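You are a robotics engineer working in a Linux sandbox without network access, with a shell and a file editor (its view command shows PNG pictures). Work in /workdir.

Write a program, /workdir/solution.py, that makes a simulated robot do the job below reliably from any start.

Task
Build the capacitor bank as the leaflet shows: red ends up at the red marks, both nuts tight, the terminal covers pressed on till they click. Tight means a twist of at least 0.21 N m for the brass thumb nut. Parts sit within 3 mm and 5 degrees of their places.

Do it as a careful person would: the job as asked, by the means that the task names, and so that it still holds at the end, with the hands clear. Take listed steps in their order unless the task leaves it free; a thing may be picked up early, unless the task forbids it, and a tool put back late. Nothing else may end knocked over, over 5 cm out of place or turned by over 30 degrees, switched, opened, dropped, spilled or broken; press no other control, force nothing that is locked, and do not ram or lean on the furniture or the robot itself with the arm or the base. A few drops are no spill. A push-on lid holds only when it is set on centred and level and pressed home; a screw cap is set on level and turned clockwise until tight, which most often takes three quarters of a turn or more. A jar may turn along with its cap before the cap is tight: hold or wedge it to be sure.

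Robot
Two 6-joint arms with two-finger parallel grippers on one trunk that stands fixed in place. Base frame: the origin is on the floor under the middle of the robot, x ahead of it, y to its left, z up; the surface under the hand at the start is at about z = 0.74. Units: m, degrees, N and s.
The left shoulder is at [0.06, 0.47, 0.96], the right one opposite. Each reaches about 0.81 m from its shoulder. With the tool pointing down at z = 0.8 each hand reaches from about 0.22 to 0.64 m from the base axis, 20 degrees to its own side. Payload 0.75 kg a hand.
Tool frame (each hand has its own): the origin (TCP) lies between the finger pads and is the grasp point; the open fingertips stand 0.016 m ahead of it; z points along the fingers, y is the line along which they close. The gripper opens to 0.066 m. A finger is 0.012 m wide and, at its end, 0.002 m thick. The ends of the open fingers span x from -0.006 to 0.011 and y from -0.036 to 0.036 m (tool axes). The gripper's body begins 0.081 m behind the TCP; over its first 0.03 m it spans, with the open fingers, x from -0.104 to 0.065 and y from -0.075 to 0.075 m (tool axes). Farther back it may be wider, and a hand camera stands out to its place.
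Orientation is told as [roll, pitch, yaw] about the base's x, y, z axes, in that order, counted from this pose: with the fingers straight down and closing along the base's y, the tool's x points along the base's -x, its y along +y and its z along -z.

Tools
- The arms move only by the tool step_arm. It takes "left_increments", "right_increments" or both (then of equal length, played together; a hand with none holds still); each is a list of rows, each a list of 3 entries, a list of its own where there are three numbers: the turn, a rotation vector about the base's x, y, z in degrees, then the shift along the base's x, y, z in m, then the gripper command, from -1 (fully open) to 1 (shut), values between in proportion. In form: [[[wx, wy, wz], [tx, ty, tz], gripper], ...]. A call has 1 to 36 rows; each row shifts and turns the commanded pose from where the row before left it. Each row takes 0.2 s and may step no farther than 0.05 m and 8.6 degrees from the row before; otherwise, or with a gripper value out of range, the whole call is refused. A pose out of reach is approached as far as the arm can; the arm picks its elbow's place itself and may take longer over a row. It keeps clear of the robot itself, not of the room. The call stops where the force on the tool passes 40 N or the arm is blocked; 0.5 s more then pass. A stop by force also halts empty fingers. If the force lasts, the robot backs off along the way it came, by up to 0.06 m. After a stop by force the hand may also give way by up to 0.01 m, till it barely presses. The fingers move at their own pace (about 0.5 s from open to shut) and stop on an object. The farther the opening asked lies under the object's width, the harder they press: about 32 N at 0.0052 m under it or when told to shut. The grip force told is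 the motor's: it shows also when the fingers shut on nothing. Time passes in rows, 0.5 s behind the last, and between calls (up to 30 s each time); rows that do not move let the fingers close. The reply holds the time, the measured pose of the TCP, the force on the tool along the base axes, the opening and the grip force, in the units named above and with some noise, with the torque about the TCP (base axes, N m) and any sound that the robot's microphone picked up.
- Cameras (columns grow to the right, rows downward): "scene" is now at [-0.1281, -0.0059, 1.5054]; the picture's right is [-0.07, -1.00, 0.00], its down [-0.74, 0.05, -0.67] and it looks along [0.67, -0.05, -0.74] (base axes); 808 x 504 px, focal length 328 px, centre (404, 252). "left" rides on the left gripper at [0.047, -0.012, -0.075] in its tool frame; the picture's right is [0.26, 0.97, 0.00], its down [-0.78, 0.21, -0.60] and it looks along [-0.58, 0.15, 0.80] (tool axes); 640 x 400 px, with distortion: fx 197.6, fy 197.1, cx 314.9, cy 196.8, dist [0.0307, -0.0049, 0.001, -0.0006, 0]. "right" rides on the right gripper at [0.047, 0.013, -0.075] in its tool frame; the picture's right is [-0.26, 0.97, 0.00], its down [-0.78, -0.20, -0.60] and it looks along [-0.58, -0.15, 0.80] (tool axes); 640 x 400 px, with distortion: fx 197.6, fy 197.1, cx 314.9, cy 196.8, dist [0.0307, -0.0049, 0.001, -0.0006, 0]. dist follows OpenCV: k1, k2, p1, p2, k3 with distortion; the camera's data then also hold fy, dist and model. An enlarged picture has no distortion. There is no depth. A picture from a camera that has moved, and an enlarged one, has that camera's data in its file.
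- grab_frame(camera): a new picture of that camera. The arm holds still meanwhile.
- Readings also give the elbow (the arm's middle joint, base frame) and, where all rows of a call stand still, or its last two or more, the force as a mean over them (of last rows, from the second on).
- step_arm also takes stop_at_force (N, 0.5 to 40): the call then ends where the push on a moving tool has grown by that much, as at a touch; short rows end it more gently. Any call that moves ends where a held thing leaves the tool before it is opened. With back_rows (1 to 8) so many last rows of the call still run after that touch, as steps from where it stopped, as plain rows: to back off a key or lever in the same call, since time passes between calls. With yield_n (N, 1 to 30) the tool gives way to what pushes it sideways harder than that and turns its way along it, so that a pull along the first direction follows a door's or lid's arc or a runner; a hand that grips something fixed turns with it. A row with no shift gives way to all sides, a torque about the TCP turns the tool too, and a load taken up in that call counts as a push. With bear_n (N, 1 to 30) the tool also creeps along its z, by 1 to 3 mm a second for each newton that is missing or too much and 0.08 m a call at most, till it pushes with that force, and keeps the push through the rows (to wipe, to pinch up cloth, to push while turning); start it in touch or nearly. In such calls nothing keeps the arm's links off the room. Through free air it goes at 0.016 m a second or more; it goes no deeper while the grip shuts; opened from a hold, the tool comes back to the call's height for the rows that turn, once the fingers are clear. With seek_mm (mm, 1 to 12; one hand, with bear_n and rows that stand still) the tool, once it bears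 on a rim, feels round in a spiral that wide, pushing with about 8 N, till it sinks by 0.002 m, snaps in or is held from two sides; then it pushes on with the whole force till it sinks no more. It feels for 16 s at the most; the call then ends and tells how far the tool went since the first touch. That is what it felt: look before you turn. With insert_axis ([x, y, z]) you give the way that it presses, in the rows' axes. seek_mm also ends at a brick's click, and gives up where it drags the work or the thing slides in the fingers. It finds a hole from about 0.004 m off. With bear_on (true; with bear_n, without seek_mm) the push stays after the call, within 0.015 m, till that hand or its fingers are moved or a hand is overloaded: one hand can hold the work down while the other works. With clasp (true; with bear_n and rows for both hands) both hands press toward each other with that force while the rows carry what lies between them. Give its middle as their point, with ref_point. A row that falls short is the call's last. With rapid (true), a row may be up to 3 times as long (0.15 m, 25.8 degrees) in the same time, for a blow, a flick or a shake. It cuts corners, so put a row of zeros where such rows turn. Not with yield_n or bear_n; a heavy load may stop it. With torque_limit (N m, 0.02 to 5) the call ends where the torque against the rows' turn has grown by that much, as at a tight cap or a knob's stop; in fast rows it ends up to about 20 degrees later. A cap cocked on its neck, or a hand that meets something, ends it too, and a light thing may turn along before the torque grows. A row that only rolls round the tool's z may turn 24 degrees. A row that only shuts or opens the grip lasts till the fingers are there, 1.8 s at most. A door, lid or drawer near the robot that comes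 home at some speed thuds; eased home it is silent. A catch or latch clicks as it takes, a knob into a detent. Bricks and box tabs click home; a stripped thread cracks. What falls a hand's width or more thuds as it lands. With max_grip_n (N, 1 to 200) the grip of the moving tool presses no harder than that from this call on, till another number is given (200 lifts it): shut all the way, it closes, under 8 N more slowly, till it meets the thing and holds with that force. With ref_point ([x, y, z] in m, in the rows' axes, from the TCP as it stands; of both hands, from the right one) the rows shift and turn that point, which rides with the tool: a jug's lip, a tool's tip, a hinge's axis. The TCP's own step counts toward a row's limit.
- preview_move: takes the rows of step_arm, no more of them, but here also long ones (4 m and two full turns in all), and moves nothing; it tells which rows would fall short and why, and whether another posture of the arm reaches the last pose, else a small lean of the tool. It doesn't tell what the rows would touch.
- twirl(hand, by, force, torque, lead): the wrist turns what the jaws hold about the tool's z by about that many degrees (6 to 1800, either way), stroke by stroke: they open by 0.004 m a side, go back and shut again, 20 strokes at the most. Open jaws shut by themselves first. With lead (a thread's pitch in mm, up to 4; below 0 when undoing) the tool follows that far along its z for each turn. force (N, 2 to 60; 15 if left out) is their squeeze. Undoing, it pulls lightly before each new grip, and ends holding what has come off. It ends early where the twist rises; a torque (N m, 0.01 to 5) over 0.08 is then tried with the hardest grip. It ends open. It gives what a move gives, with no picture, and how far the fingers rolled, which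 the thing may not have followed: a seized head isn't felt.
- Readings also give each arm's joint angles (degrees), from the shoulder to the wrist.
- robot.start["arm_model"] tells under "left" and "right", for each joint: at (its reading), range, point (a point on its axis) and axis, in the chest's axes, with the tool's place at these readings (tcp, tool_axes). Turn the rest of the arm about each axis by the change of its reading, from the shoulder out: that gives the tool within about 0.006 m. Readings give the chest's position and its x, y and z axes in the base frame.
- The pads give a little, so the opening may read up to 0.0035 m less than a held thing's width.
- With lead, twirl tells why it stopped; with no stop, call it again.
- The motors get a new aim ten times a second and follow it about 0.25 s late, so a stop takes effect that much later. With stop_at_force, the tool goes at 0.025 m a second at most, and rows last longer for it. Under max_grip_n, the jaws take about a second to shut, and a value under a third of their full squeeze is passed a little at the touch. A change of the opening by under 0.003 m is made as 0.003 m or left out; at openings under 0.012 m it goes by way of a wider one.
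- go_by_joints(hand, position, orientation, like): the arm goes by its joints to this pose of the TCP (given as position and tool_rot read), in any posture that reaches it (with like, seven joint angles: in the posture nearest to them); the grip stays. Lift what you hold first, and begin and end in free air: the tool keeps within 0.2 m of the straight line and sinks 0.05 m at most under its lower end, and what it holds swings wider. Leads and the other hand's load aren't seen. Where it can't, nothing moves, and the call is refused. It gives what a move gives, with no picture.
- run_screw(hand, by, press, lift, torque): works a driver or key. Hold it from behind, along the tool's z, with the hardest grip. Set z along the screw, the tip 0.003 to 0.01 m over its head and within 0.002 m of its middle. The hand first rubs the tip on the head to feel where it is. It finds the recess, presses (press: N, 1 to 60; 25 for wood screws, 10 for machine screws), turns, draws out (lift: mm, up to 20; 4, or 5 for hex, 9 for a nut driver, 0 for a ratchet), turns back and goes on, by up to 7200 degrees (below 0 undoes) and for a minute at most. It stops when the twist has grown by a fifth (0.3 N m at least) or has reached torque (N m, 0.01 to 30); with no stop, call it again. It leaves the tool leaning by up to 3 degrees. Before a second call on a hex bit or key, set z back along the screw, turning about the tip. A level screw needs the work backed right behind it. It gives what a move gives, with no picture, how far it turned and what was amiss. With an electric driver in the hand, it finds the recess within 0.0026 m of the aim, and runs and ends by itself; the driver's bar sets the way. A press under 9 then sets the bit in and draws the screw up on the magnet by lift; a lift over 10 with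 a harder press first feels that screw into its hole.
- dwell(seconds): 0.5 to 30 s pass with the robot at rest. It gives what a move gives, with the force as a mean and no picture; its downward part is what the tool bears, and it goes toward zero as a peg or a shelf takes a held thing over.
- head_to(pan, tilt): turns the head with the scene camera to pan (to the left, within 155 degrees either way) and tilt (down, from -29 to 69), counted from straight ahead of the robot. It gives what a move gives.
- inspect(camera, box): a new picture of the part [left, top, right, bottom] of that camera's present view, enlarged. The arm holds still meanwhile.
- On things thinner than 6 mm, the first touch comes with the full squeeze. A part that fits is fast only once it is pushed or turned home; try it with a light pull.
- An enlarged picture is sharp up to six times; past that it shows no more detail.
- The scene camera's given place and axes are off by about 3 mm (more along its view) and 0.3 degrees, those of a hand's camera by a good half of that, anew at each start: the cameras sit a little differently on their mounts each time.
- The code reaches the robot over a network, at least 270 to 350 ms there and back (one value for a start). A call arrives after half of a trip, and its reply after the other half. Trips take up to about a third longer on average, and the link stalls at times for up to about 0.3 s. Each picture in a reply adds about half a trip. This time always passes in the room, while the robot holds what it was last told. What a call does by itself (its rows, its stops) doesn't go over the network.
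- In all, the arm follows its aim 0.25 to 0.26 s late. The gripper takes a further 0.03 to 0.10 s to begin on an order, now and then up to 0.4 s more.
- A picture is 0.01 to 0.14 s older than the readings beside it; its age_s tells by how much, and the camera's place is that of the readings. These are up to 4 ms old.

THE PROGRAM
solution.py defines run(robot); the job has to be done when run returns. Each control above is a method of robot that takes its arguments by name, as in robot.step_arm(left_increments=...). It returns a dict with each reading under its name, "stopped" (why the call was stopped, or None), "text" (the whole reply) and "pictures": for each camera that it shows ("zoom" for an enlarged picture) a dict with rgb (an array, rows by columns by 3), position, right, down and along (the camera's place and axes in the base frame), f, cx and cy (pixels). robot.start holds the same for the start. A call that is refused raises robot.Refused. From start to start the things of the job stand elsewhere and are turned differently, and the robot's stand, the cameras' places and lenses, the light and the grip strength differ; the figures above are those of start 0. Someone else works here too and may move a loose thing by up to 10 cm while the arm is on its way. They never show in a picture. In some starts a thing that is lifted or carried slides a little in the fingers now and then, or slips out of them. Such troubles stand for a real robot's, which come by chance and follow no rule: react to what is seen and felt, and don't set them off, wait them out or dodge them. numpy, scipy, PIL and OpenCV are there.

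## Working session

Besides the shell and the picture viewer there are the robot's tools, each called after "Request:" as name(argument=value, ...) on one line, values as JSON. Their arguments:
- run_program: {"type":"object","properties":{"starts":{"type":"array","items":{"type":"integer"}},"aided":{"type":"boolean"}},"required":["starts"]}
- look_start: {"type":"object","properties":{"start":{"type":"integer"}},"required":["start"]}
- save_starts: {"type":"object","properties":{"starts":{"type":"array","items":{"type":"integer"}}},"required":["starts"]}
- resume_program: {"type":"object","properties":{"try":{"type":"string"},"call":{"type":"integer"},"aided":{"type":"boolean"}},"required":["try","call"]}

Start 0 reads:
t: 0.0
left_position: [0.3385, 0.1026, 1.0134]
left_tool_rot: [0.6, 0.5, -0.1]
left_force: [-0.5, 0.1, 0.3]
left_ft_torque: [-0.04, -0.05, 0.03]
left_grip_width: 0.066
left_finger_force: 0.0
left_joint angles: [52.8, 21.1, 0.0, 69.9, 0.1, 89.8, 52.6]
left_elbow: [0.1591, 0.3397, 1.218]
right_position: [0.4088, -0.3158, 1.0501]
right_tool_rot: [-0.2, 0.6, 0.1]
right_force: [-0.3, -0.4, -1.1]
right_ft_torque: [-0.01, -0.03, -0.01]
right_grip_width: 0.066
right_finger_force: 0.1
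right_joint angles: [23.8, 4.6, 0.0, 86.2, 0.0, 89.8, 23.6]
right_elbow: [0.1361, -0.436, 1.2539]
chest position: [0.0002, -0.0, 0.9599]
chest axes: [[1.0, 0.0, 0.0], [0.0, 1.0, 0.0], [0.0, 0.0, 1.0]]
head pan, tilt: [-4.3, 47.6]
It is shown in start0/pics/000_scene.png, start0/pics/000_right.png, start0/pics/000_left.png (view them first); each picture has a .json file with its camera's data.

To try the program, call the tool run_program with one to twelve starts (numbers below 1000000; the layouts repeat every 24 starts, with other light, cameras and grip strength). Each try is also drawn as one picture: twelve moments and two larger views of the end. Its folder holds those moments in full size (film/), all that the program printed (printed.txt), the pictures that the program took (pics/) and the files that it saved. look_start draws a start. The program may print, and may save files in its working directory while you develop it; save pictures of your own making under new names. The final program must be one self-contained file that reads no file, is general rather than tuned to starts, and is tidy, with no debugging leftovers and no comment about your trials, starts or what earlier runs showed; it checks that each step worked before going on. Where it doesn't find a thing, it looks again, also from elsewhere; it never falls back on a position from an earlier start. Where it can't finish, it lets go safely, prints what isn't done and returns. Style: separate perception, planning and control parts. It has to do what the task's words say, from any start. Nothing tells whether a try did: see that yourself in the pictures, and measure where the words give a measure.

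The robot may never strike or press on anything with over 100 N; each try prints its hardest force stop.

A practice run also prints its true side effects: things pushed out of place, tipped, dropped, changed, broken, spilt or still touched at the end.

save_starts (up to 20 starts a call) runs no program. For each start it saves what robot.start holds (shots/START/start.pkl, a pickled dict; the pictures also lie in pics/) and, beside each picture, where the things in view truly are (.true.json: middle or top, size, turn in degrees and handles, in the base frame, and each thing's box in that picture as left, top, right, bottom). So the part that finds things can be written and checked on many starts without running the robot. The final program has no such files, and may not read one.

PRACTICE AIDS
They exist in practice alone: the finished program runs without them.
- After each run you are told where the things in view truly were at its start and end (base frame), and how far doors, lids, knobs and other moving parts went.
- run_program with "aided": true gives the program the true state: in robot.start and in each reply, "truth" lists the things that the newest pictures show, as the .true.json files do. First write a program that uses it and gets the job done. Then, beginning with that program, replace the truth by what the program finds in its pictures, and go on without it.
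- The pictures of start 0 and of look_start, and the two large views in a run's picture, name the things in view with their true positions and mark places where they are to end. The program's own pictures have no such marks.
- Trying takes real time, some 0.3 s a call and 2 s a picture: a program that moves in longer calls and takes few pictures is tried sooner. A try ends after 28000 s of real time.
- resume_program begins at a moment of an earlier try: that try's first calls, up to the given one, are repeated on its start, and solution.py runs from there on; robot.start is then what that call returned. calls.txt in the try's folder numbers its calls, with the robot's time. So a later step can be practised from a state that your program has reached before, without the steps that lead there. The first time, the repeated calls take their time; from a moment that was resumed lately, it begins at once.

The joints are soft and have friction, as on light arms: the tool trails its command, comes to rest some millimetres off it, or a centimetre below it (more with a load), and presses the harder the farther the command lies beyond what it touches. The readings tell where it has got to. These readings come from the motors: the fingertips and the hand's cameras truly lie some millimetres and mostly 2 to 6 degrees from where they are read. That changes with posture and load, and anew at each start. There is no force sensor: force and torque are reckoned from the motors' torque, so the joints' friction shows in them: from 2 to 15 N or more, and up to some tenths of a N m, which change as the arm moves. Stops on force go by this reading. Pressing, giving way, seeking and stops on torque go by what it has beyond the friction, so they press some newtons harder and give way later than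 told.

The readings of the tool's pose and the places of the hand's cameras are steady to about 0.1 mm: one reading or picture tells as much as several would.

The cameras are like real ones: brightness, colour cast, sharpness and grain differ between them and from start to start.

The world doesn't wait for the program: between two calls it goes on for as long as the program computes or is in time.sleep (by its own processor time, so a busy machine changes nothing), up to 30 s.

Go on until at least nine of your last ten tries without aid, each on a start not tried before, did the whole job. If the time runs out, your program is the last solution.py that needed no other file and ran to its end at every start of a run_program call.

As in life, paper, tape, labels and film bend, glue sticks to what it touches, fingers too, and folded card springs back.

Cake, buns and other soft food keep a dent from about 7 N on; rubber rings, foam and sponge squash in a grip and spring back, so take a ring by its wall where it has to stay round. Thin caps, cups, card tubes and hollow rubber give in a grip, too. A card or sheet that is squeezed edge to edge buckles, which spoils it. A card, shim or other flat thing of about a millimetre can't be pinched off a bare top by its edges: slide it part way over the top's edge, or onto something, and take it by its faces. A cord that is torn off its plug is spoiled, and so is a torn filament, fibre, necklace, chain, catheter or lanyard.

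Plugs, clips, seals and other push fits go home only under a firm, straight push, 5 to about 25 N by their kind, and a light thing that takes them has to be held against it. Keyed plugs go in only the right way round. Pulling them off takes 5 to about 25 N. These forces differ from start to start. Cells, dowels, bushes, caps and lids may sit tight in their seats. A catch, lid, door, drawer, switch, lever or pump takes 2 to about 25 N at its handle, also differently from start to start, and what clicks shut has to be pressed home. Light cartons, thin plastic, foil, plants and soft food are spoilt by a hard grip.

```bash
cd /workdir; ls -laR . | head -50; cat start0/pics/*.json; nproc; python3 -c "import cv2, scipy, numpy; print(cv2.__version__, scipy.__version__, numpy.__version__)"
```

```text
.:
total 16
drwxr-xr-x  4 agent agent 4096 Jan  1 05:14 .
drwxr-xr-x 22 root  root  4096 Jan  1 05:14 ..
drwxr-xr-x  2 agent agent 4096 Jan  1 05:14 pics
drwxr-xr-x  3 agent agent 4096 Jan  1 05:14 start0

./pics:
total 8
drwxr-xr-x 2 agent agent 4096 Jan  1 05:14 .
drwxr-xr-x 4 agent agent 4096 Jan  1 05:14 ..

./start0:
total 12
drwxr-xr-x 3 agent agent 4096 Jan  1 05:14 .
drwxr-xr-x 4 agent agent 4096 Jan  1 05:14 ..
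drwxr-xr-x 2 agent agent 4096 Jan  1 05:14 pics

./start0/pics:
total 1348
drwxr-xr-x 2 agent agent   4096 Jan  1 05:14 .
drwxr-xr-x 3 agent agent   4096 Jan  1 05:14 ..
-rw-r--r-- 1 agent agent    273 Jan  1  1970 000_left.json
-rw-r--r-- 1 agent agent 370169 Jan  1  1970 000_left.png
-rw-r--r-- 1 agent agent    279 Jan  1  1970 000_right.json
-rw-r--r-- 1 agent agent 346774 Jan  1  1970 000_right.png
-rw-r--r-- 1 agent agent    200 Jan  1  1970 000_scene.json
-rw-r--r-- 1 agent agent 637974 Jan  1  1970 000_scene.png
{"position": [0.2924, 0.089, 1.0889], "right": [-0.2557, 0.9667, 0.0123], "down": [0.7812, 0.1991, 0.5917], "along": [0.5695, 0.1609, -0.806], "f": 197.6, "cx": 314.9, "cy": 196.8, "fy": 197.1, "dist": [0.0307, -0.0049, 0.001, -0.0006, 0], "model": "radial", "age_s": 0.02}{"position": [0.3623, -0.3036, 1.1259], "right": [0.2518, 0.9678, -0.0056], "down": [0.7824, -0.2002, 0.5897], "along": [0.5696, -0.1529, -0.8076], "f": 197.6, "cx": 314.9, "cy": 196.8, "fy": 197.1, "dist": [0.0307, -0.0049, 0.001, -0.0006, 0], "model": "radial", "age_s": 0.041}{"position": [-0.1281, -0.0059, 1.5054], "right": [-0.0743, -0.9972, 0.0], "down": [-0.7367, 0.0549, -0.674], "along": [0.6721, -0.0501, -0.7388], "f": 327.9, "cx": 404.0, "cy": 252.0, "age_s": 0.022}2
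4.12.0 1.16.1 2.3.5
```

View /workdir/start0/pics/000_scene.png

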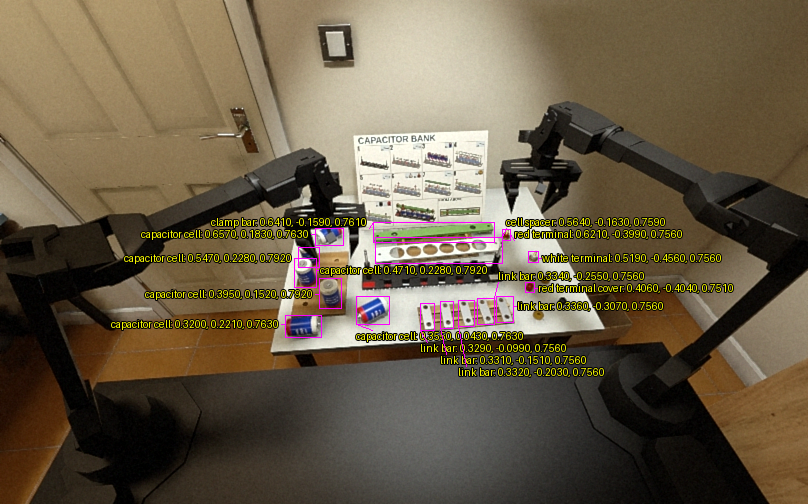

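View /workdir/start0/pics/000_right.png

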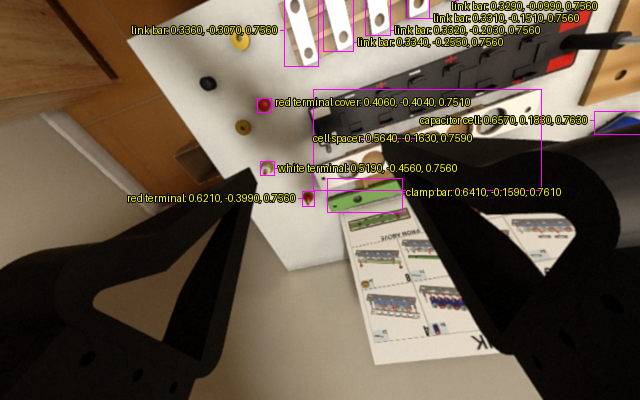

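View /workdir/start0/pics/000_left.png

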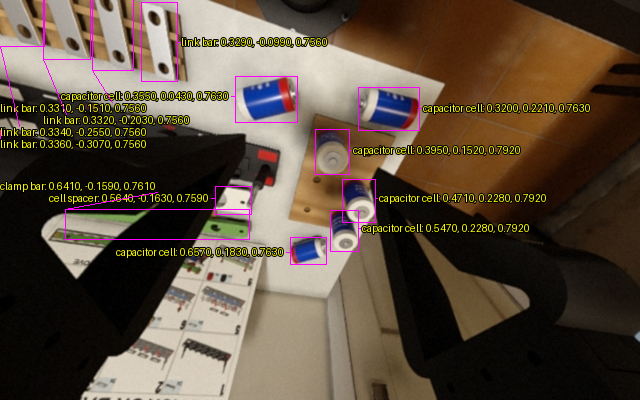

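Request:
save_starts(starts=[0,1,2,3,4,5,6,7,8,9,10,11,12,13,14,15,16,17,18,19])

```text
shots/0: start.pkl, pics/000_scene.true.json, pics/000_right.true.json, pics/000_left.true.json
shots/1: start.pkl, pics/000_scene.true.json, pics/000_right.true.json, pics/000_left.true.json
shots/2: start.pkl, pics/000_scene.true.json, pics/000_right.true.json, pics/000_left.true.json
shots/3: start.pkl, pics/000_scene.true.json, pics/000_right.true.json, pics/000_left.true.json
shots/4: start.pkl, pics/000_scene.true.json, pics/000_right.true.json, pics/000_left.true.json
shots/5: start.pkl, pics/000_scene.true.json, pics/000_right.true.json, pics/000_left.true.json
shots/6: start.pkl, pics/000_scene.true.json, pics/000_right.true.json, pics/000_left.true.json
shots/7: start.pkl, pics/000_scene.true.json, pics/000_right.true.json, pics/000_left.true.json
shots/8: start.pkl, pics/000_scene.true.json, pics/000_right.true.json, pics/000_left.true.json
shots/9: start.pkl, pics/000_scene.true.json, pics/000_right.true.json, pics/000_left.true.json
shots/10: start.pkl, pics/000_scene.true.json, pics/000_right.true.json, pics/000_left.true.json
shots/11: start.pkl, pics/000_scene.true.json, pics/000_right.true.json, pics/000_left.true.json
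shots/12: start.pkl, pics/000_scene.true.json, pics/000_right.true.json, pics/000_left.true.json
shots/13: start.pkl, pics/000_scene.true.json, pics/000_right.true.json, pics/000_left.true.json
shots/14: start.pkl, pics/000_scene.true.json, pics/000_right.true.json, pics/000_left.true.json
shots/15: start.pkl, pics/000_scene.true.json, pics/000_right.true.json, pics/000_left.true.json
shots/16: start.pkl, pics/000_scene.true.json, pics/000_right.true.json, pics/000_left.true.json
shots/17: start.pkl, pics/000_scene.true.json, pics/000_right.true.json, pics/000_left.true.json
shots/18: start.pkl, pics/000_scene.true.json, pics/000_right.true.json, pics/000_left.true.json
shots/19: start.pkl, pics/000_scene.true.json, pics/000_right.true.json, pics/000_left.true.json
```

```bash
cd /workdir; cat > solution.py <<'EOF'
import pickle
def run(robot):
    s = robot.start
    print({k: (v if k not in ('pictures',) else list(v)) for k, v in s.items()})
    r = robot.inspect(camera="scene", box=[345, 120, 500, 230])
    print(r['text'])
    r = robot.inspect(camera="scene", box=[350, 130, 430, 185])
    r = robot.inspect(camera="scene", box=[415, 130, 495, 185])
    r = robot.inspect(camera="scene", box=[355, 170, 435, 225])
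    r = robot.inspect(camera="scene", box=[415, 170, 495, 225])
    r = robot.inspect(camera="scene", box=[350, 215, 520, 300])
    r = robot.inspect(camera="scene", box=[270, 215, 400, 350])
    r = robot.inspect(camera="scene", box=[470, 215, 610, 340])
    r = robot.inspect(camera="scene", box=[400, 280, 530, 345])
EOF
```

```text
(no output)
```

Request:
run_program(starts=[0], aided=true)

```text
start 0: the program ran to its end; ended at 5 s after 9 calls; force stops 0; side effects: none; picture: runs/002_start0/film.png
truly, at the start (base frame, m): capacitor cell middle [0.32, 0.221, 0.763], turned 1.0 degrees; capacitor cell middle [0.471, 0.228, 0.792], turned 74.0 degrees; capacitor cell middle [0.355, 0.043, 0.763], turned -65.0 degrees; capacitor cell middle [0.395, 0.152, 0.792], turned 102.0 degrees; capacitor cell middle [0.657, 0.183, 0.763], turned -54.0 degrees; capacitor cell middle [0.547, 0.228, 0.792], turned 130.0 degrees; link bar middle [0.329, -0.099, 0.756], turned 3.0 degrees; link bar middle [0.331, -0.151, 0.756], turned 0.0 degrees; link bar middle [0.332, -0.203, 0.756], turned 2.0 degrees; link bar middle [0.334, -0.255, 0.756], turned 4.0 degrees; link bar middle [0.336, -0.307, 0.756], turned 1.0 degrees; cell spacer middle [0.564, -0.163, 0.759], turned -87.0 degrees; clamp bar middle [0.641, -0.159, 0.761], turned -87.0 degrees; red terminal middle [0.621, -0.399, 0.756], turned -8.0 degrees; white terminal middle [0.519, -0.456, 0.756], turned -137.0 degrees; red terminal cover middle [0.406, -0.404, 0.751], turned -105.0 degrees
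truly, at the end (base frame, m): capacitor cell middle [0.32, 0.221, 0.763], turned 1.0 degrees; capacitor cell middle [0.471, 0.228, 0.792], turned 74.0 degrees; capacitor cell middle [0.355, 0.043, 0.763], turned -65.0 degrees; capacitor cell middle [0.395, 0.152, 0.792], turned 102.0 degrees; capacitor cell middle [0.657, 0.183, 0.763], turned -54.0 degrees; capacitor cell middle [0.547, 0.228, 0.792], turned 130.0 degrees; link bar middle [0.329, -0.099, 0.756], turned 3.0 degrees; link bar middle [0.331, -0.151, 0.756], turned 0.0 degrees; link bar middle [0.332, -0.203, 0.756], turned 2.0 degrees; link bar middle [0.334, -0.255, 0.756], turned 4.0 degrees; link bar middle [0.336, -0.307, 0.756], turned 1.0 degrees; cell spacer middle [0.564, -0.163, 0.759], turned -87.0 degrees; clamp bar middle [0.641, -0.159, 0.761], turned -87.0 degrees; red terminal middle [0.621, -0.399, 0.756], turned -8.0 degrees; white terminal middle [0.519, -0.456, 0.756], turned -137.0 degrees; red terminal cover middle [0.406, -0.404, 0.751], turned -105.0 degrees
'size': [0.078, 0.024, 0.005], 'yaw': 4.0, 'tilt': 0, 'foot_top_z': [0.754, 0.759]}, {'name': 'link bar', 'centre': [0.336, -0.307, 0.756], 'size': [0.078, 0.024, 0.005], 'yaw': 1.0, 'tilt': 0, 'foot_top_z': [0.754, 0.759]}, {'name': 'cell spacer', 'centre': [0.564, -0.163, 0.759], 'size': [0.396, 0.058, 0.006], 'yaw': -87.0, 'tilt': 0, 'foot_top_z': [0.756, 0.762]}, {'name': 'clamp bar', 'centre': [0.641, -0.159, 0.761], 'size': [0.396, 0.034, 0.01], 'yaw': -87.0, 'tilt': 0, 'foot_top_z': [0.756, 0.766]}, {'name': 'red terminal', 'centre': [0.621, -0.399, 0.756], 'size': [0.028, 0.028, 0.033], 'yaw': -8.0, 'tilt': 0, 'foot_top_z': [0.74, 0.773]}, {'name': 'white terminal', 'centre': [0.519, -0.456, 0.756], 'size': [0.028, 0.028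, 0.033], 'yaw': -137.0, 'tilt': 0, 'foot_top_z': [0.74, 0.773]}, {'name': 'red terminal cover', 'centre': [0.406, -0.404, 0.751], 'size': [0.02, 0.02, 0.022], 'yaw': -105.0, 'tilt': 0, 'foot_top_z': [0.74, 0.762]}], 'pictures': ['scene', 'right', 'left'], 'arm_model': {'left': {'at': [52.79, 21.14, 0.0, 69.88, 0.11, 89.77, 52.64], 'range': [[-175.0, 175.0], [-104.0, 70.0], [0.0, 0.0], [2.0, 178.0], [-175.0, 175.0], [-105.0, 126.0], [-175.0, 175.0]], 'point': [[0.06, 0.47, -0.048], [0.06, 0.47, 0.0], [0.06, 0.47, 0.0], [0.159, 0.3396, 0.2583], [0.2799, 0.1803, 0.2548], [0.3404, 0.1007, 0.253], [0.3393, 0.1017, 0.1483]], 'axis': [[0.0, 0.0, -1.0], [0.7965, 0.6047, 0.0], [0.0, 0.0, 0.0], [0.7965, 0.6047, 0.0], [-0.6046, 0.7963, 0.0177], [0.7965, 0.6047, -0.002], [0.0099, -0.0097, 0.9999]], 'slides': [False, False, False, False, False, False, False], 'tcp': [0.3385, 0.1026, 0.0533], 'tool_axes': [[-1.0, 0.0018, 0.0091], [0.0019, 1.0, 0.0097], [-0.0091, 0.0097, -0.9999]]}, 'right': {'at': [23.83, 4.6, 0.0, 86.24, 0.04, 89.81, 23.64], 'range': [[-175.0, 175.0], [-104.0, 70.0], [0.0, 0.0], [2.0, 178.0], [-175.0, 175.0], [-105.0, 126.0], [-175.0, 175.0]], 'point': [[0.06, -0.47, -0.0481], [0.06, -0.47, 0.0], [0.06, -0.47, 0.0], [0.1363, -0.4363, 0.2943], [0.3193, -0.3555, 0.2913], [0.4107, -0.3151, 0.2898], [0.4096, -0.3155, 0.1851]], 'axis': [[0.0, 0.0, 1.0], [-0.404, 0.9148, 0.0], [0.0, 0.0, 0.0], [-0.404, 0.9148, 0.0], [0.9147, 0.4039, -0.0147], [-0.404, 0.9148, 0.0007], [-0.0106, -0.0039, -0.9999]], 'slides': [False, False, False, False, False, False, False], 'tcp': [0.4087, -0.3159, 0.0901], 'tool_axes': [[-0.9999, -0.0025, 0.0099], [-0.0025, 1.0, -0.0039], [-0.0098, -0.0039, -0.9999]]}}}
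4.58 times; it has an f, cx and cy of its own
```

```bash
cd /workdir; ls -R runs | head -60; cat runs/002_start0/printed.txt | head -c 6000; echo; cat shots/0/pics/000_scene.true.json
```

```text
runs:
002_start0

runs/002_start0:
calls.txt
film
film.png
pics
printed.txt
solution.py

runs/002_start0/film:
00_0s.png
01_0s.png
02_0s.png
03_0s.png
04_0s.png
05_0s.png
06_5s.png
07_5s.png
08_5s.png
09_5s.png
10_5s.png
11_5s.png

runs/002_start0/pics:
000_left.json
000_left.png
000_right.json
000_right.png
000_scene.json
000_scene.png
001_zoom.json
001_zoom.png
002_zoom.json
002_zoom.png
003_zoom.json
003_zoom.png
004_zoom.json
004_zoom.png
005_zoom.json
005_zoom.png
006_zoom.json
006_zoom.png
007_zoom.json
007_zoom.png
008_zoom.json
008_zoom.png
009_zoom.json
009_zoom.png
{'stopped': None, 'text': 't: 0.0\nleft_position: [0.3385, 0.1026, 1.0134]\nleft_tool_rot: [0.6, 0.5, -0.1]\nleft_force: [-0.5, 0.1, 0.3]\nleft_ft_torque: [-0.04, -0.05, 0.03]\nleft_grip_width: 0.066\nleft_finger_force: 0.0\nleft_joint angles: [52.8, 21.1, 0.0, 69.9, 0.1, 89.8, 52.6]\nleft_elbow: [0.1591, 0.3397, 1.218]\nright_position: [0.4088, -0.3158, 1.0501]\nright_tool_rot: [-0.2, 0.6, 0.1]\nright_force: [-0.3, -0.4, -1.1]\nright_ft_torque: [-0.01, -0.03, -0.01]\nright_grip_width: 0.066\nright_finger_force: 0.1\nright_joint angles: [23.8, 4.6, 0.0, 86.2, 0.0, 89.8, 23.6]\nright_elbow: [0.1361, -0.436, 1.2539]\nchest position: [0.0002, -0.0, 0.9599]\nchest axes: [[1.0, 0.0, 0.0], [0.0, 1.0, 0.0], [0.0, 0.0, 1.0]]\nhead pan, tilt: [-4.3, 47.6]', 't': 0.0, 'left_position': [0.3385, 0.1026, 1.0134], 'left_tool_rot': [0.6, 0.5, -0.1], 'left_force': [-0.5, 0.1, 0.3], 'left_ft_torque': [-0.04, -0.05, 0.03], 'left_grip_width': 0.066, 'left_finger_force': 0.0, 'left_joint angles': [52.8, 21.1, 0.0, 69.9, 0.1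, 89.8, 52.6], 'left_elbow': [0.1591, 0.3397, 1.218], 'right_position': [0.4088, -0.3158, 1.0501], 'right_tool_rot': [-0.2, 0.6, 0.1], 'right_force': [-0.3, -0.4, -1.1], 'right_ft_torque': [-0.01, -0.03, -0.01], 'right_grip_width': 0.066, 'right_finger_force': 0.1, 'right_joint angles': [23.8, 4.6, 0.0, 86.2, 0.0, 89.8, 23.6], 'right_elbow': [0.1361, -0.436, 1.2539], 'chest position': [0.0002, -0.0, 0.9599], 'chest axes': [[1.0, 0.0, 0.0], [0.0, 1.0, 0.0], [0.0, 0.0, 1.0]], 'head pan, tilt': [-4.3, 47.6], 'truth': [{'name': 'capacitor cell', 'centre': [0.32, 0.221, 0.763], 'size': [0.046, 0.046, 0.089], 'yaw': 1.0, 'tilt': 90, 'foot_top_z': [0.74, 0.786]}, {'name': 'capacitor cell', 'centre': [0.471, 0.228, 0.792], 'size': [0.046, 0.046, 0.089], 'yaw': 74.0, 'tilt': 180, 'foot_top_z': [0.747, 0.836]}, {'name': 'capacitor cell', 'centre': [0.355, 0.043, 0.763], 'size': [0.046, 0.046, 0.089], 'yaw': -65.0, 'tilt': 90, 'foot_top_z': [0.74, 0.786]}, {'name': 'capacitor cell', 'centre': [0.395, 0.152, 0.792], 'size': [0.046, 0.046, 0.089], 'yaw': 102.0, 'tilt': 180, 'foot_top_z': [0.747, 0.836]}, {'name': 'capacitor cell', 'centre': [0.657, 0.183, 0.763], 'size': [0.046, 0.046, 0.089], 'yaw': -54.0, 'tilt': 90, 'foot_top_z': [0.74, 0.786]}, {'name': 'capacitor cell', 'centre': [0.547, 0.228, 0.792], 'size': [0.046, 0.046, 0.089], 'yaw': 130.0, 'tilt': 180, 'foot_top_z': [0.747, 0.836]}, {'name': 'link bar', 'centre': [0.329, -0.099, 0.756], 'size': [0.078, 0.024, 0.005], 'yaw': 3.0, 'tilt': 0, 'foot_top_z': [0.754, 0.759]}, {'name': 'link bar', 'centre': [0.331, -0.151, 0.756], 'size': [0.078, 0.024, 0.005], 'yaw': 0.0, 'tilt': 0, 'foot_top_z': [0.754, 0.759]}, {'name': 'link bar', 'centre': [0.332, -0.203, 0.756], 'size': [0.078, 0.024, 0.005], 'yaw': 2.0, 'tilt': 0, 'foot_top_z':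 [0.754, 0.759]}, {'name': 'link bar', 'centre': [0.334, -0.255, 0.756], 'size': [0.078, 0.024, 0.005], 'yaw': 4.0, 'tilt': 0, 'foot_top_z': [0.754, 0.759]}, {'name': 'link bar', 'centre': [0.336, -0.307, 0.756], 'size': [0.078, 0.024, 0.005], 'yaw': 1.0, 'tilt': 0, 'foot_top_z': [0.754, 0.759]}, {'name': 'cell spacer', 'centre': [0.564, -0.163, 0.759], 'size': [0.396, 0.058, 0.006], 'yaw': -87.0, 'tilt': 0, 'foot_top_z': [0.756, 0.762]}, {'name': 'clamp bar', 'centre': [0.641, -0.159, 0.761], 'size': [0.396, 0.034, 0.01], 'yaw': -87.0, 'tilt': 0, 'foot_top_z': [0.756, 0.766]}, {'name': 'red terminal', 'centre': [0.621, -0.399, 0.756], 'size': [0.028, 0.028, 0.033], 'yaw': -8.0, 'tilt': 0, 'foot_top_z': [0.74, 0.773]}, {'name': 'white terminal', 'centre': [0.519, -0.456, 0.756], 'size': [0.028, 0.028, 0.033], 'yaw': -137.0, 'tilt': 0, 'foot_top_z': [0.74, 0.773]}, {'name': 'red terminal cover', 'centre': [0.406, -0.404, 0.751], 'size': [0.02, 0.02, 0.022], 'yaw': -105.0, 'tilt': 0, 'foot_top_z': [0.74, 0.762]}], 'pictures': ['scene', 'right', 'left'], 'arm_model': {'left': {'at': [52.79, 21.14, 0.0, 69.88, 0.11, 89.77, 52.64], 'range': [[-175.0, 175.0], [-104.0, 70.0], [0.0, 0.0], [2.0, 178.0], [-175.0, 175.0], [-105.0, 126.0], [-175.0, 175.0]], 'point': [[0.06, 0.47, -0.048], [0.06, 0.47, 0.0], [0.06, 0.47, 0.0], [0.159, 0.3396, 0.2583], [0.2799, 0.1803, 0.2548], [0.3404, 0.1007, 0.253], [0.3393, 0.1017, 0.1483]], 'axis': [[0.0, 0.0, -1.0], [0.7965, 0.6047, 0.0], [0.0, 0.0, 0.0], [0.7965, 0.6047, 0.0], [-0.6046, 0.7963, 0.0177], [0.7965, 0.6047, -0.002], [0.0099, -0.0097, 0.9999]], 'slides': [False, False, False, False, False, False, False], 'tcp': [0.3385, 0.1026, 0.0533], 'tool_axes': [[-1.0, 0.0018, 0.0091], [0.0019, 1.0, 0.0097], [-0.0091, 0.0097, -0.9999]]}, 'right':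 {'at': [23.83, 4.6, 0.0, 86.24, 0.04, 89.81, 23.64], 'range': [[-175.0, 175.0], [-104.0, 70.0], [0.0, 0.0], [2.0, 178.0], [-175.0, 175.0], [-105.0, 126.0], [-175.0, 175.0]], 'point': [[0.06, -0.47, -0.0481], [0.06, -0.47, 0.0], [0.06, -0.47, 0.0], [0.1363, -0.4363, 0.2943], [0.3193, -0.3555, 0.2913], [0.4107, -0.3151, 0.2898], [0.4096, -0.3155, 0.1851]], 'axis': [[0.0, 0.0, 1.0], [-0.404, 0.9148, 0.0], [0.0, 0.0, 0.0], [-0.404, 0.9148, 0.0], [0.9147, 0.4039, -0.0147], [-0.404, 0.9148, 0.0007], [-0.0106, -0.0039, -0.9999]], 'slides': [False, False, False, False, False, False, False], 'tcp': [0.4087, -0.3159, 0.0901], 'tool_axes': [[-0.9999, -0.0025, 0.0099], [-0.0025, 1.0, -0.0039], [-0.0098, -0.0039, -0.9999]]}}}
4.58 times; it has an f, cx and cy of its own

{"time_s": 0.0, "things": [{"name": "capacitor cell", "centre": [0.32, 0.221, 0.763], "size": [0.046, 0.046, 0.089], "yaw": 1.0, "tilt": 90, "foot_top_z": [0.74, 0.786], "box": [285, 315, 321, 337]}, {"name": "capacitor cell", "centre": [0.471, 0.228, 0.792], "size": [0.046, 0.046, 0.089], "yaw": 74.0, "tilt": 180, "foot_top_z": [0.747, 0.836], "box": [294, 258, 316, 287]}, {"name": "capacitor cell", "centre": [0.355, 0.043, 0.763], "size": [0.046, 0.046, 0.089], "yaw": -65.0, "tilt": 90, "foot_top_z": [0.74, 0.786], "box": [356, 296, 389, 324]}, {"name": "capacitor cell", "centre": [0.395, 0.152, 0.792], "size": [0.046, 0.046, 0.089], "yaw": 102.0, "tilt": 180, "foot_top_z": [0.747, 0.836], "box": [319, 278, 341, 308]}, {"name": "capacitor cell", "centre": [0.657, 0.183, 0.763], "size": [0.046, 0.046, 0.089], "yaw": -54.0, "tilt": 90, "foot_top_z": [0.74, 0.786], "box": [315, 228, 343, 245]}, {"name": "capacitor cell", "centre": [0.547, 0.228, 0.792], "size": [0.046, 0.046, 0.089], "yaw": 130.0, "tilt": 180, "foot_top_z":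 [0.747, 0.836], "box": [298, 247, 319, 267]}, {"name": "link bar", "centre": [0.329, -0.099, 0.756], "size": [0.078, 0.024, 0.005], "yaw": 3.0, "tilt": 0, "foot_top_z": [0.754, 0.759], "box": [420, 303, 434, 330]}, {"name": "link bar", "centre": [0.331, -0.151, 0.756], "size": [0.078, 0.024, 0.005], "yaw": 0.0, "tilt": 0, "foot_top_z": [0.754, 0.759], "box": [440, 301, 453, 328]}, {"name": "link bar", "centre": [0.332, -0.203, 0.756], "size": [0.078, 0.024, 0.005], "yaw": 2.0, "tilt": 0, "foot_top_z": [0.754, 0.759], "box": [458, 300, 474, 326]}, {"name": "link bar", "centre": [0.334, -0.255, 0.756], "size": [0.078, 0.024, 0.005], "yaw": 4.0, "tilt": 0, "foot_top_z": [0.754, 0.759], "box": [477, 298, 494, 324]}, {"name": "link bar", "centre": [0.336, -0.307, 0.756], "size": [0.078, 0.024, 0.005], "yaw": 1.0, "tilt": 0, "foot_top_z": [0.754, 0.759], "box": [496, 296, 513, 322]}, {"name": "cell spacer", "centre": [0.564, -0.163, 0.759], "size": [0.396, 0.058, 0.006], "yaw": -87.0, "tilt": 0, "foot_top_z": [0.756, 0.762], "box": [375, 237, 502, 263]}, {"name": "clamp bar", "centre": [0.641, -0.159, 0.761], "size": [0.396, 0.034, 0.01], "yaw": -87.0, "tilt": 0, "foot_top_z": [0.756, 0.766], "box": [373, 222, 494, 242]}, {"name": "red terminal", "centre": [0.621, -0.399, 0.756], "size": [0.028, 0.028, 0.033], "yaw": -8.0, "tilt": 0, "foot_top_z": [0.74, 0.773], "box": [502, 229, 510, 240]}, {"name": "white terminal", "centre": [0.519, -0.456, 0.756], "size": [0.028, 0.028, 0.033], "yaw": -137.0, "tilt": 0, "foot_top_z": [0.74, 0.773], "box": [528, 251, 538, 262]}, {"name": "red terminal cover", "centre": [0.406, -0.404, 0.751], "size": [0.02, 0.02, 0.022], "yaw": -105.0, "tilt": 0, "foot_top_z": [0.74, 0.762], "box": [525, 282, 534, 292]}]}
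```

View /workdir/runs/002_start0/pics/001_zoom.png

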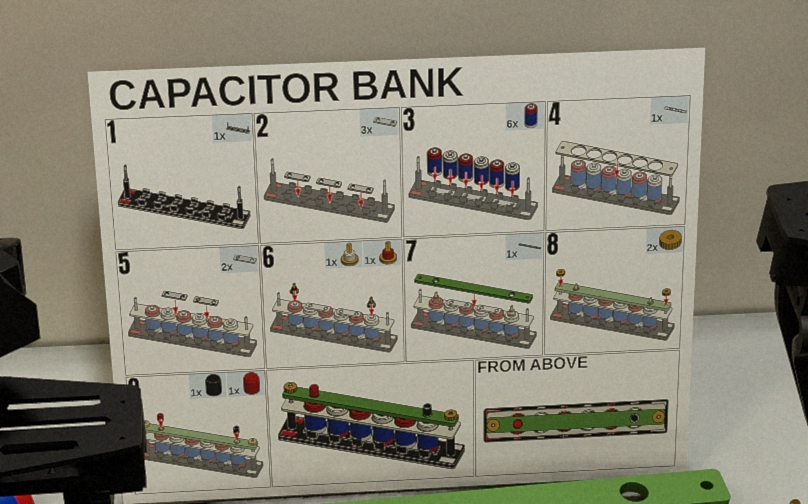

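View /workdir/runs/002_start0/pics/002_zoom.png

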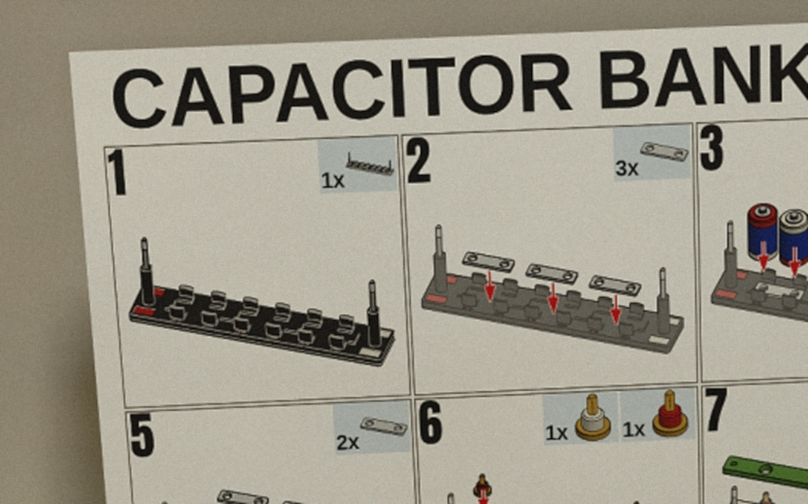

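View /workdir/runs/002_start0/pics/006_zoom.png

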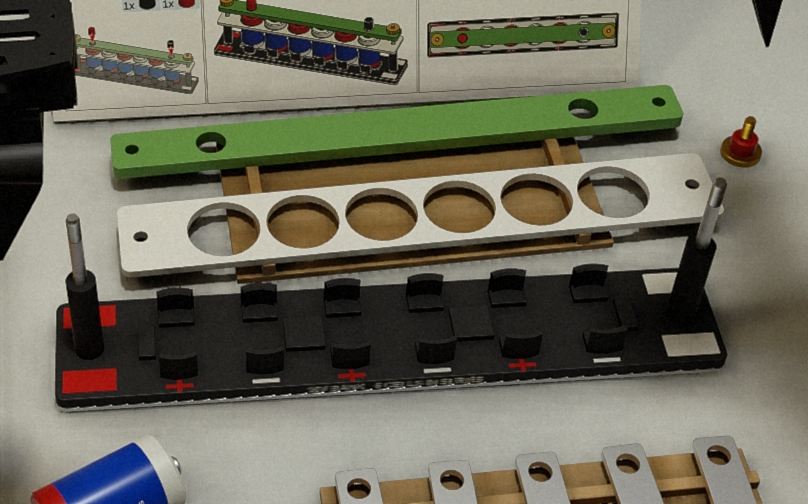

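View /workdir/runs/002_start0/film.png

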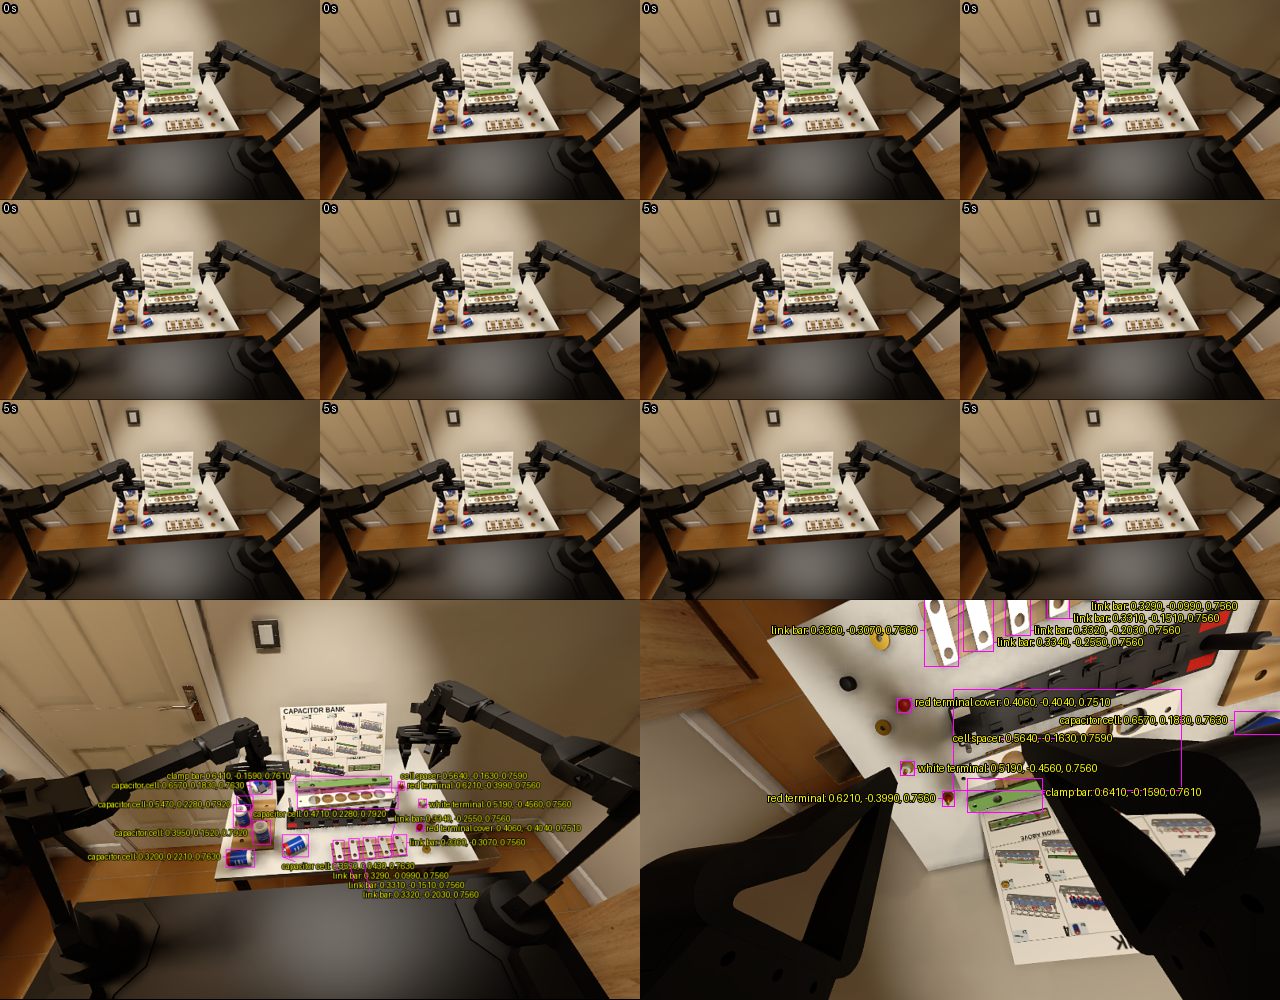

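View /workdir/runs/002_start0/pics/003_zoom.png

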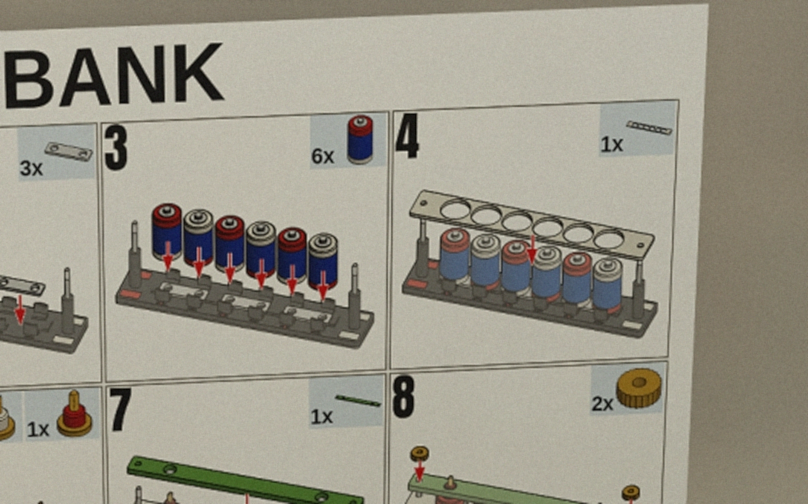

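View /workdir/runs/002_start0/pics/004_zoom.png

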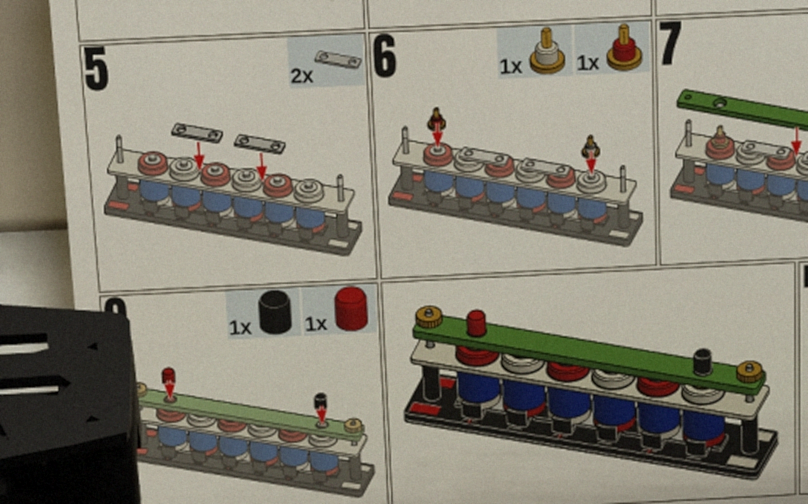

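View /workdir/runs/002_start0/pics/005_zoom.png

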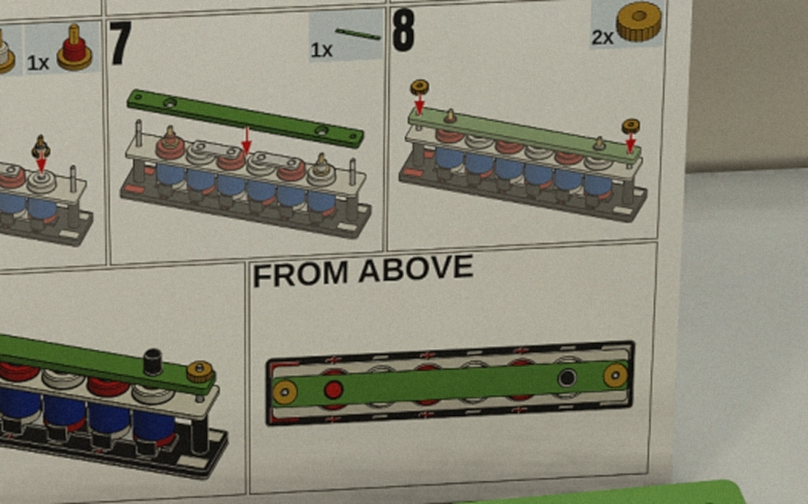

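View /workdir/runs/002_start0/pics/007_zoom.png

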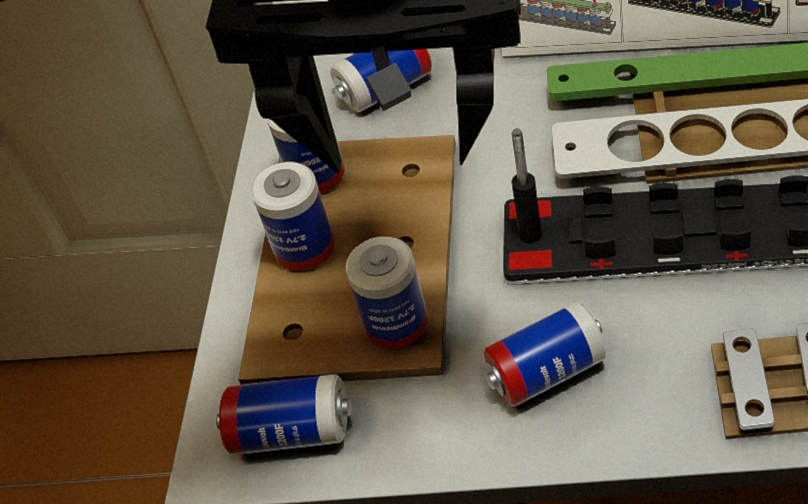

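View /workdir/runs/002_start0/pics/008_zoom.png

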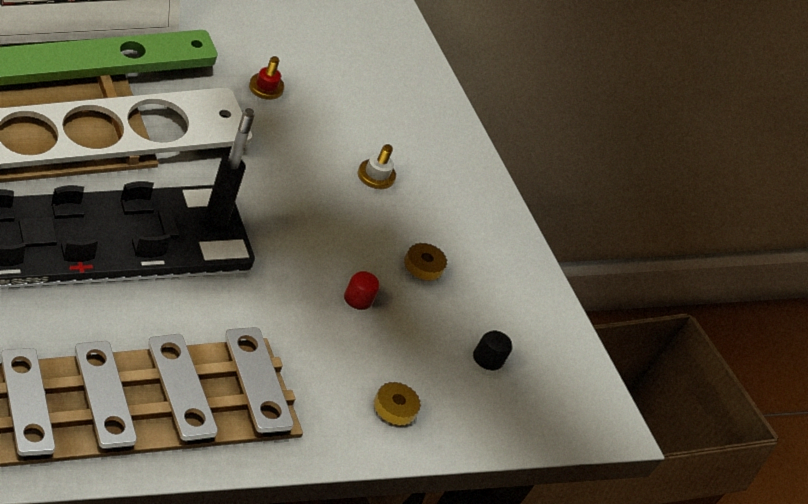

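View /workdir/runs/002_start0/pics/009_zoom.png

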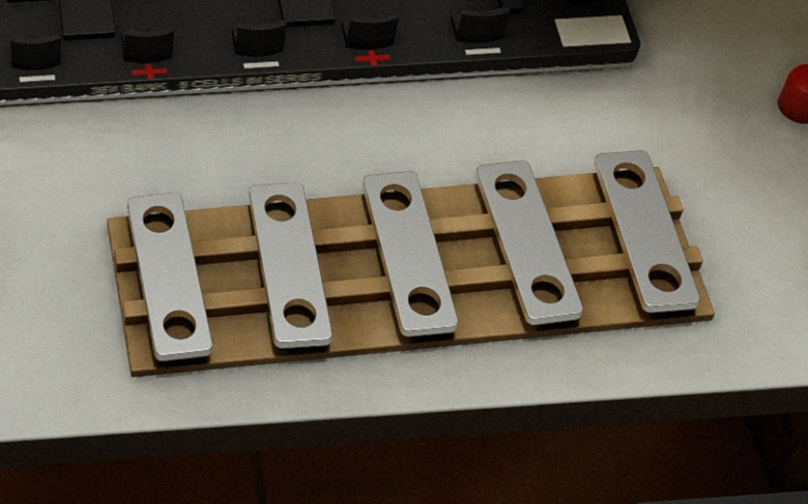

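```bash
cd /workdir; mkdir -p dev; cat > dev/sheet.py <<'EOF'
import pickle, numpy as np, cv2, json
ims=[]
for s in range(20):
    d=pickle.load(open(f'shots/{s}/start.pkl','rb'))
    im=d['pictures']['scene']['rgb']
    t=json.load(open(f'shots/{s}/pics/000_scene.true.json'))['things']
    b=np.array([x['box'] for x in t]); cx=(b[:,0].min()+b[:,2].max())//2; cy=(b[:,1].min()+b[:,3].max())//2
    c=im[max(cy-130,0):cy+90,cx-200:cx+200]
    c=cv2.resize(c,(640,352),interpolation=cv2.INTER_CUBIC)
    cv2.putText(c,str(s),(5,25),0,1,(255,255,0),2)
    ims.append(c)
    print(s,d['left_position'],d['right_position'],d['head pan, tilt'],d['pictures']['scene']['position'],d['pictures']['scene']['f'])
    for x in t: print('    ',x['name'],x['centre'],x['size'],x['yaw'],x['tilt'])
for k in range(0,20,10):
    sh=np.vstack([np.hstack(ims[k+i:k+i+2]) for i in range(0,10,2)])
    cv2.imwrite(f'dev/sheet{k}.png',sh[:,:,::-1])
EOF
python3 dev/sheet.py > dev/truth.txt; head -75 dev/truth.txt
```

```text
0 [0.3385, 0.1026, 1.0134] [0.4088, -0.3158, 1.0501] [-4.3, 47.6] [-0.1281 -0.0059  1.5054] 327.9
     capacitor cell [0.32, 0.221, 0.763] [0.046, 0.046, 0.089] 1.0 90
     capacitor cell [0.471, 0.228, 0.792] [0.046, 0.046, 0.089] 74.0 180
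     capacitor cell [0.355, 0.043, 0.763] [0.046, 0.046, 0.089] -65.0 90
     capacitor cell [0.395, 0.152, 0.792] [0.046, 0.046, 0.089] 102.0 180
     capacitor cell [0.657, 0.183, 0.763] [0.046, 0.046, 0.089] -54.0 90
     capacitor cell [0.547, 0.228, 0.792] [0.046, 0.046, 0.089] 130.0 180
     link bar [0.329, -0.099, 0.756] [0.078, 0.024, 0.005] 3.0 0
     link bar [0.331, -0.151, 0.756] [0.078, 0.024, 0.005] 0.0 0
     link bar [0.332, -0.203, 0.756] [0.078, 0.024, 0.005] 2.0 0
     link bar [0.334, -0.255, 0.756] [0.078, 0.024, 0.005] 4.0 0
     link bar [0.336, -0.307, 0.756] [0.078, 0.024, 0.005] 1.0 0
     cell spacer [0.564, -0.163, 0.759] [0.396, 0.058, 0.006] -87.0 0
     clamp bar [0.641, -0.159, 0.761] [0.396, 0.034, 0.01] -87.0 0
     red terminal [0.621, -0.399, 0.756] [0.028, 0.028, 0.033] -8.0 0
     white terminal [0.519, -0.456, 0.756] [0.028, 0.028, 0.033] -137.0 0
     red terminal cover [0.406, -0.404, 0.751] [0.02, 0.02, 0.022] -105.0 0Traceback (most recent call last):
  File "/workdir/dev/sheet.py", line 7, in <module>
    b=np.array([x['box'] for x in t]); cx=(b[:,0].min()+b[:,2].max())//2; cy=(b[:,1].min()+b[:,3].max())//2
                ~^^^^^^^
KeyError: 'box'
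```

View /workdir/dev/sheet0.png

```text
The path /workdir/dev/sheet0.png does not exist. Please provide a valid path.
```

View /workdir/dev/sheet10.png

```text
The path /workdir/dev/sheet10.png does not exist. Please provide a valid path.
```

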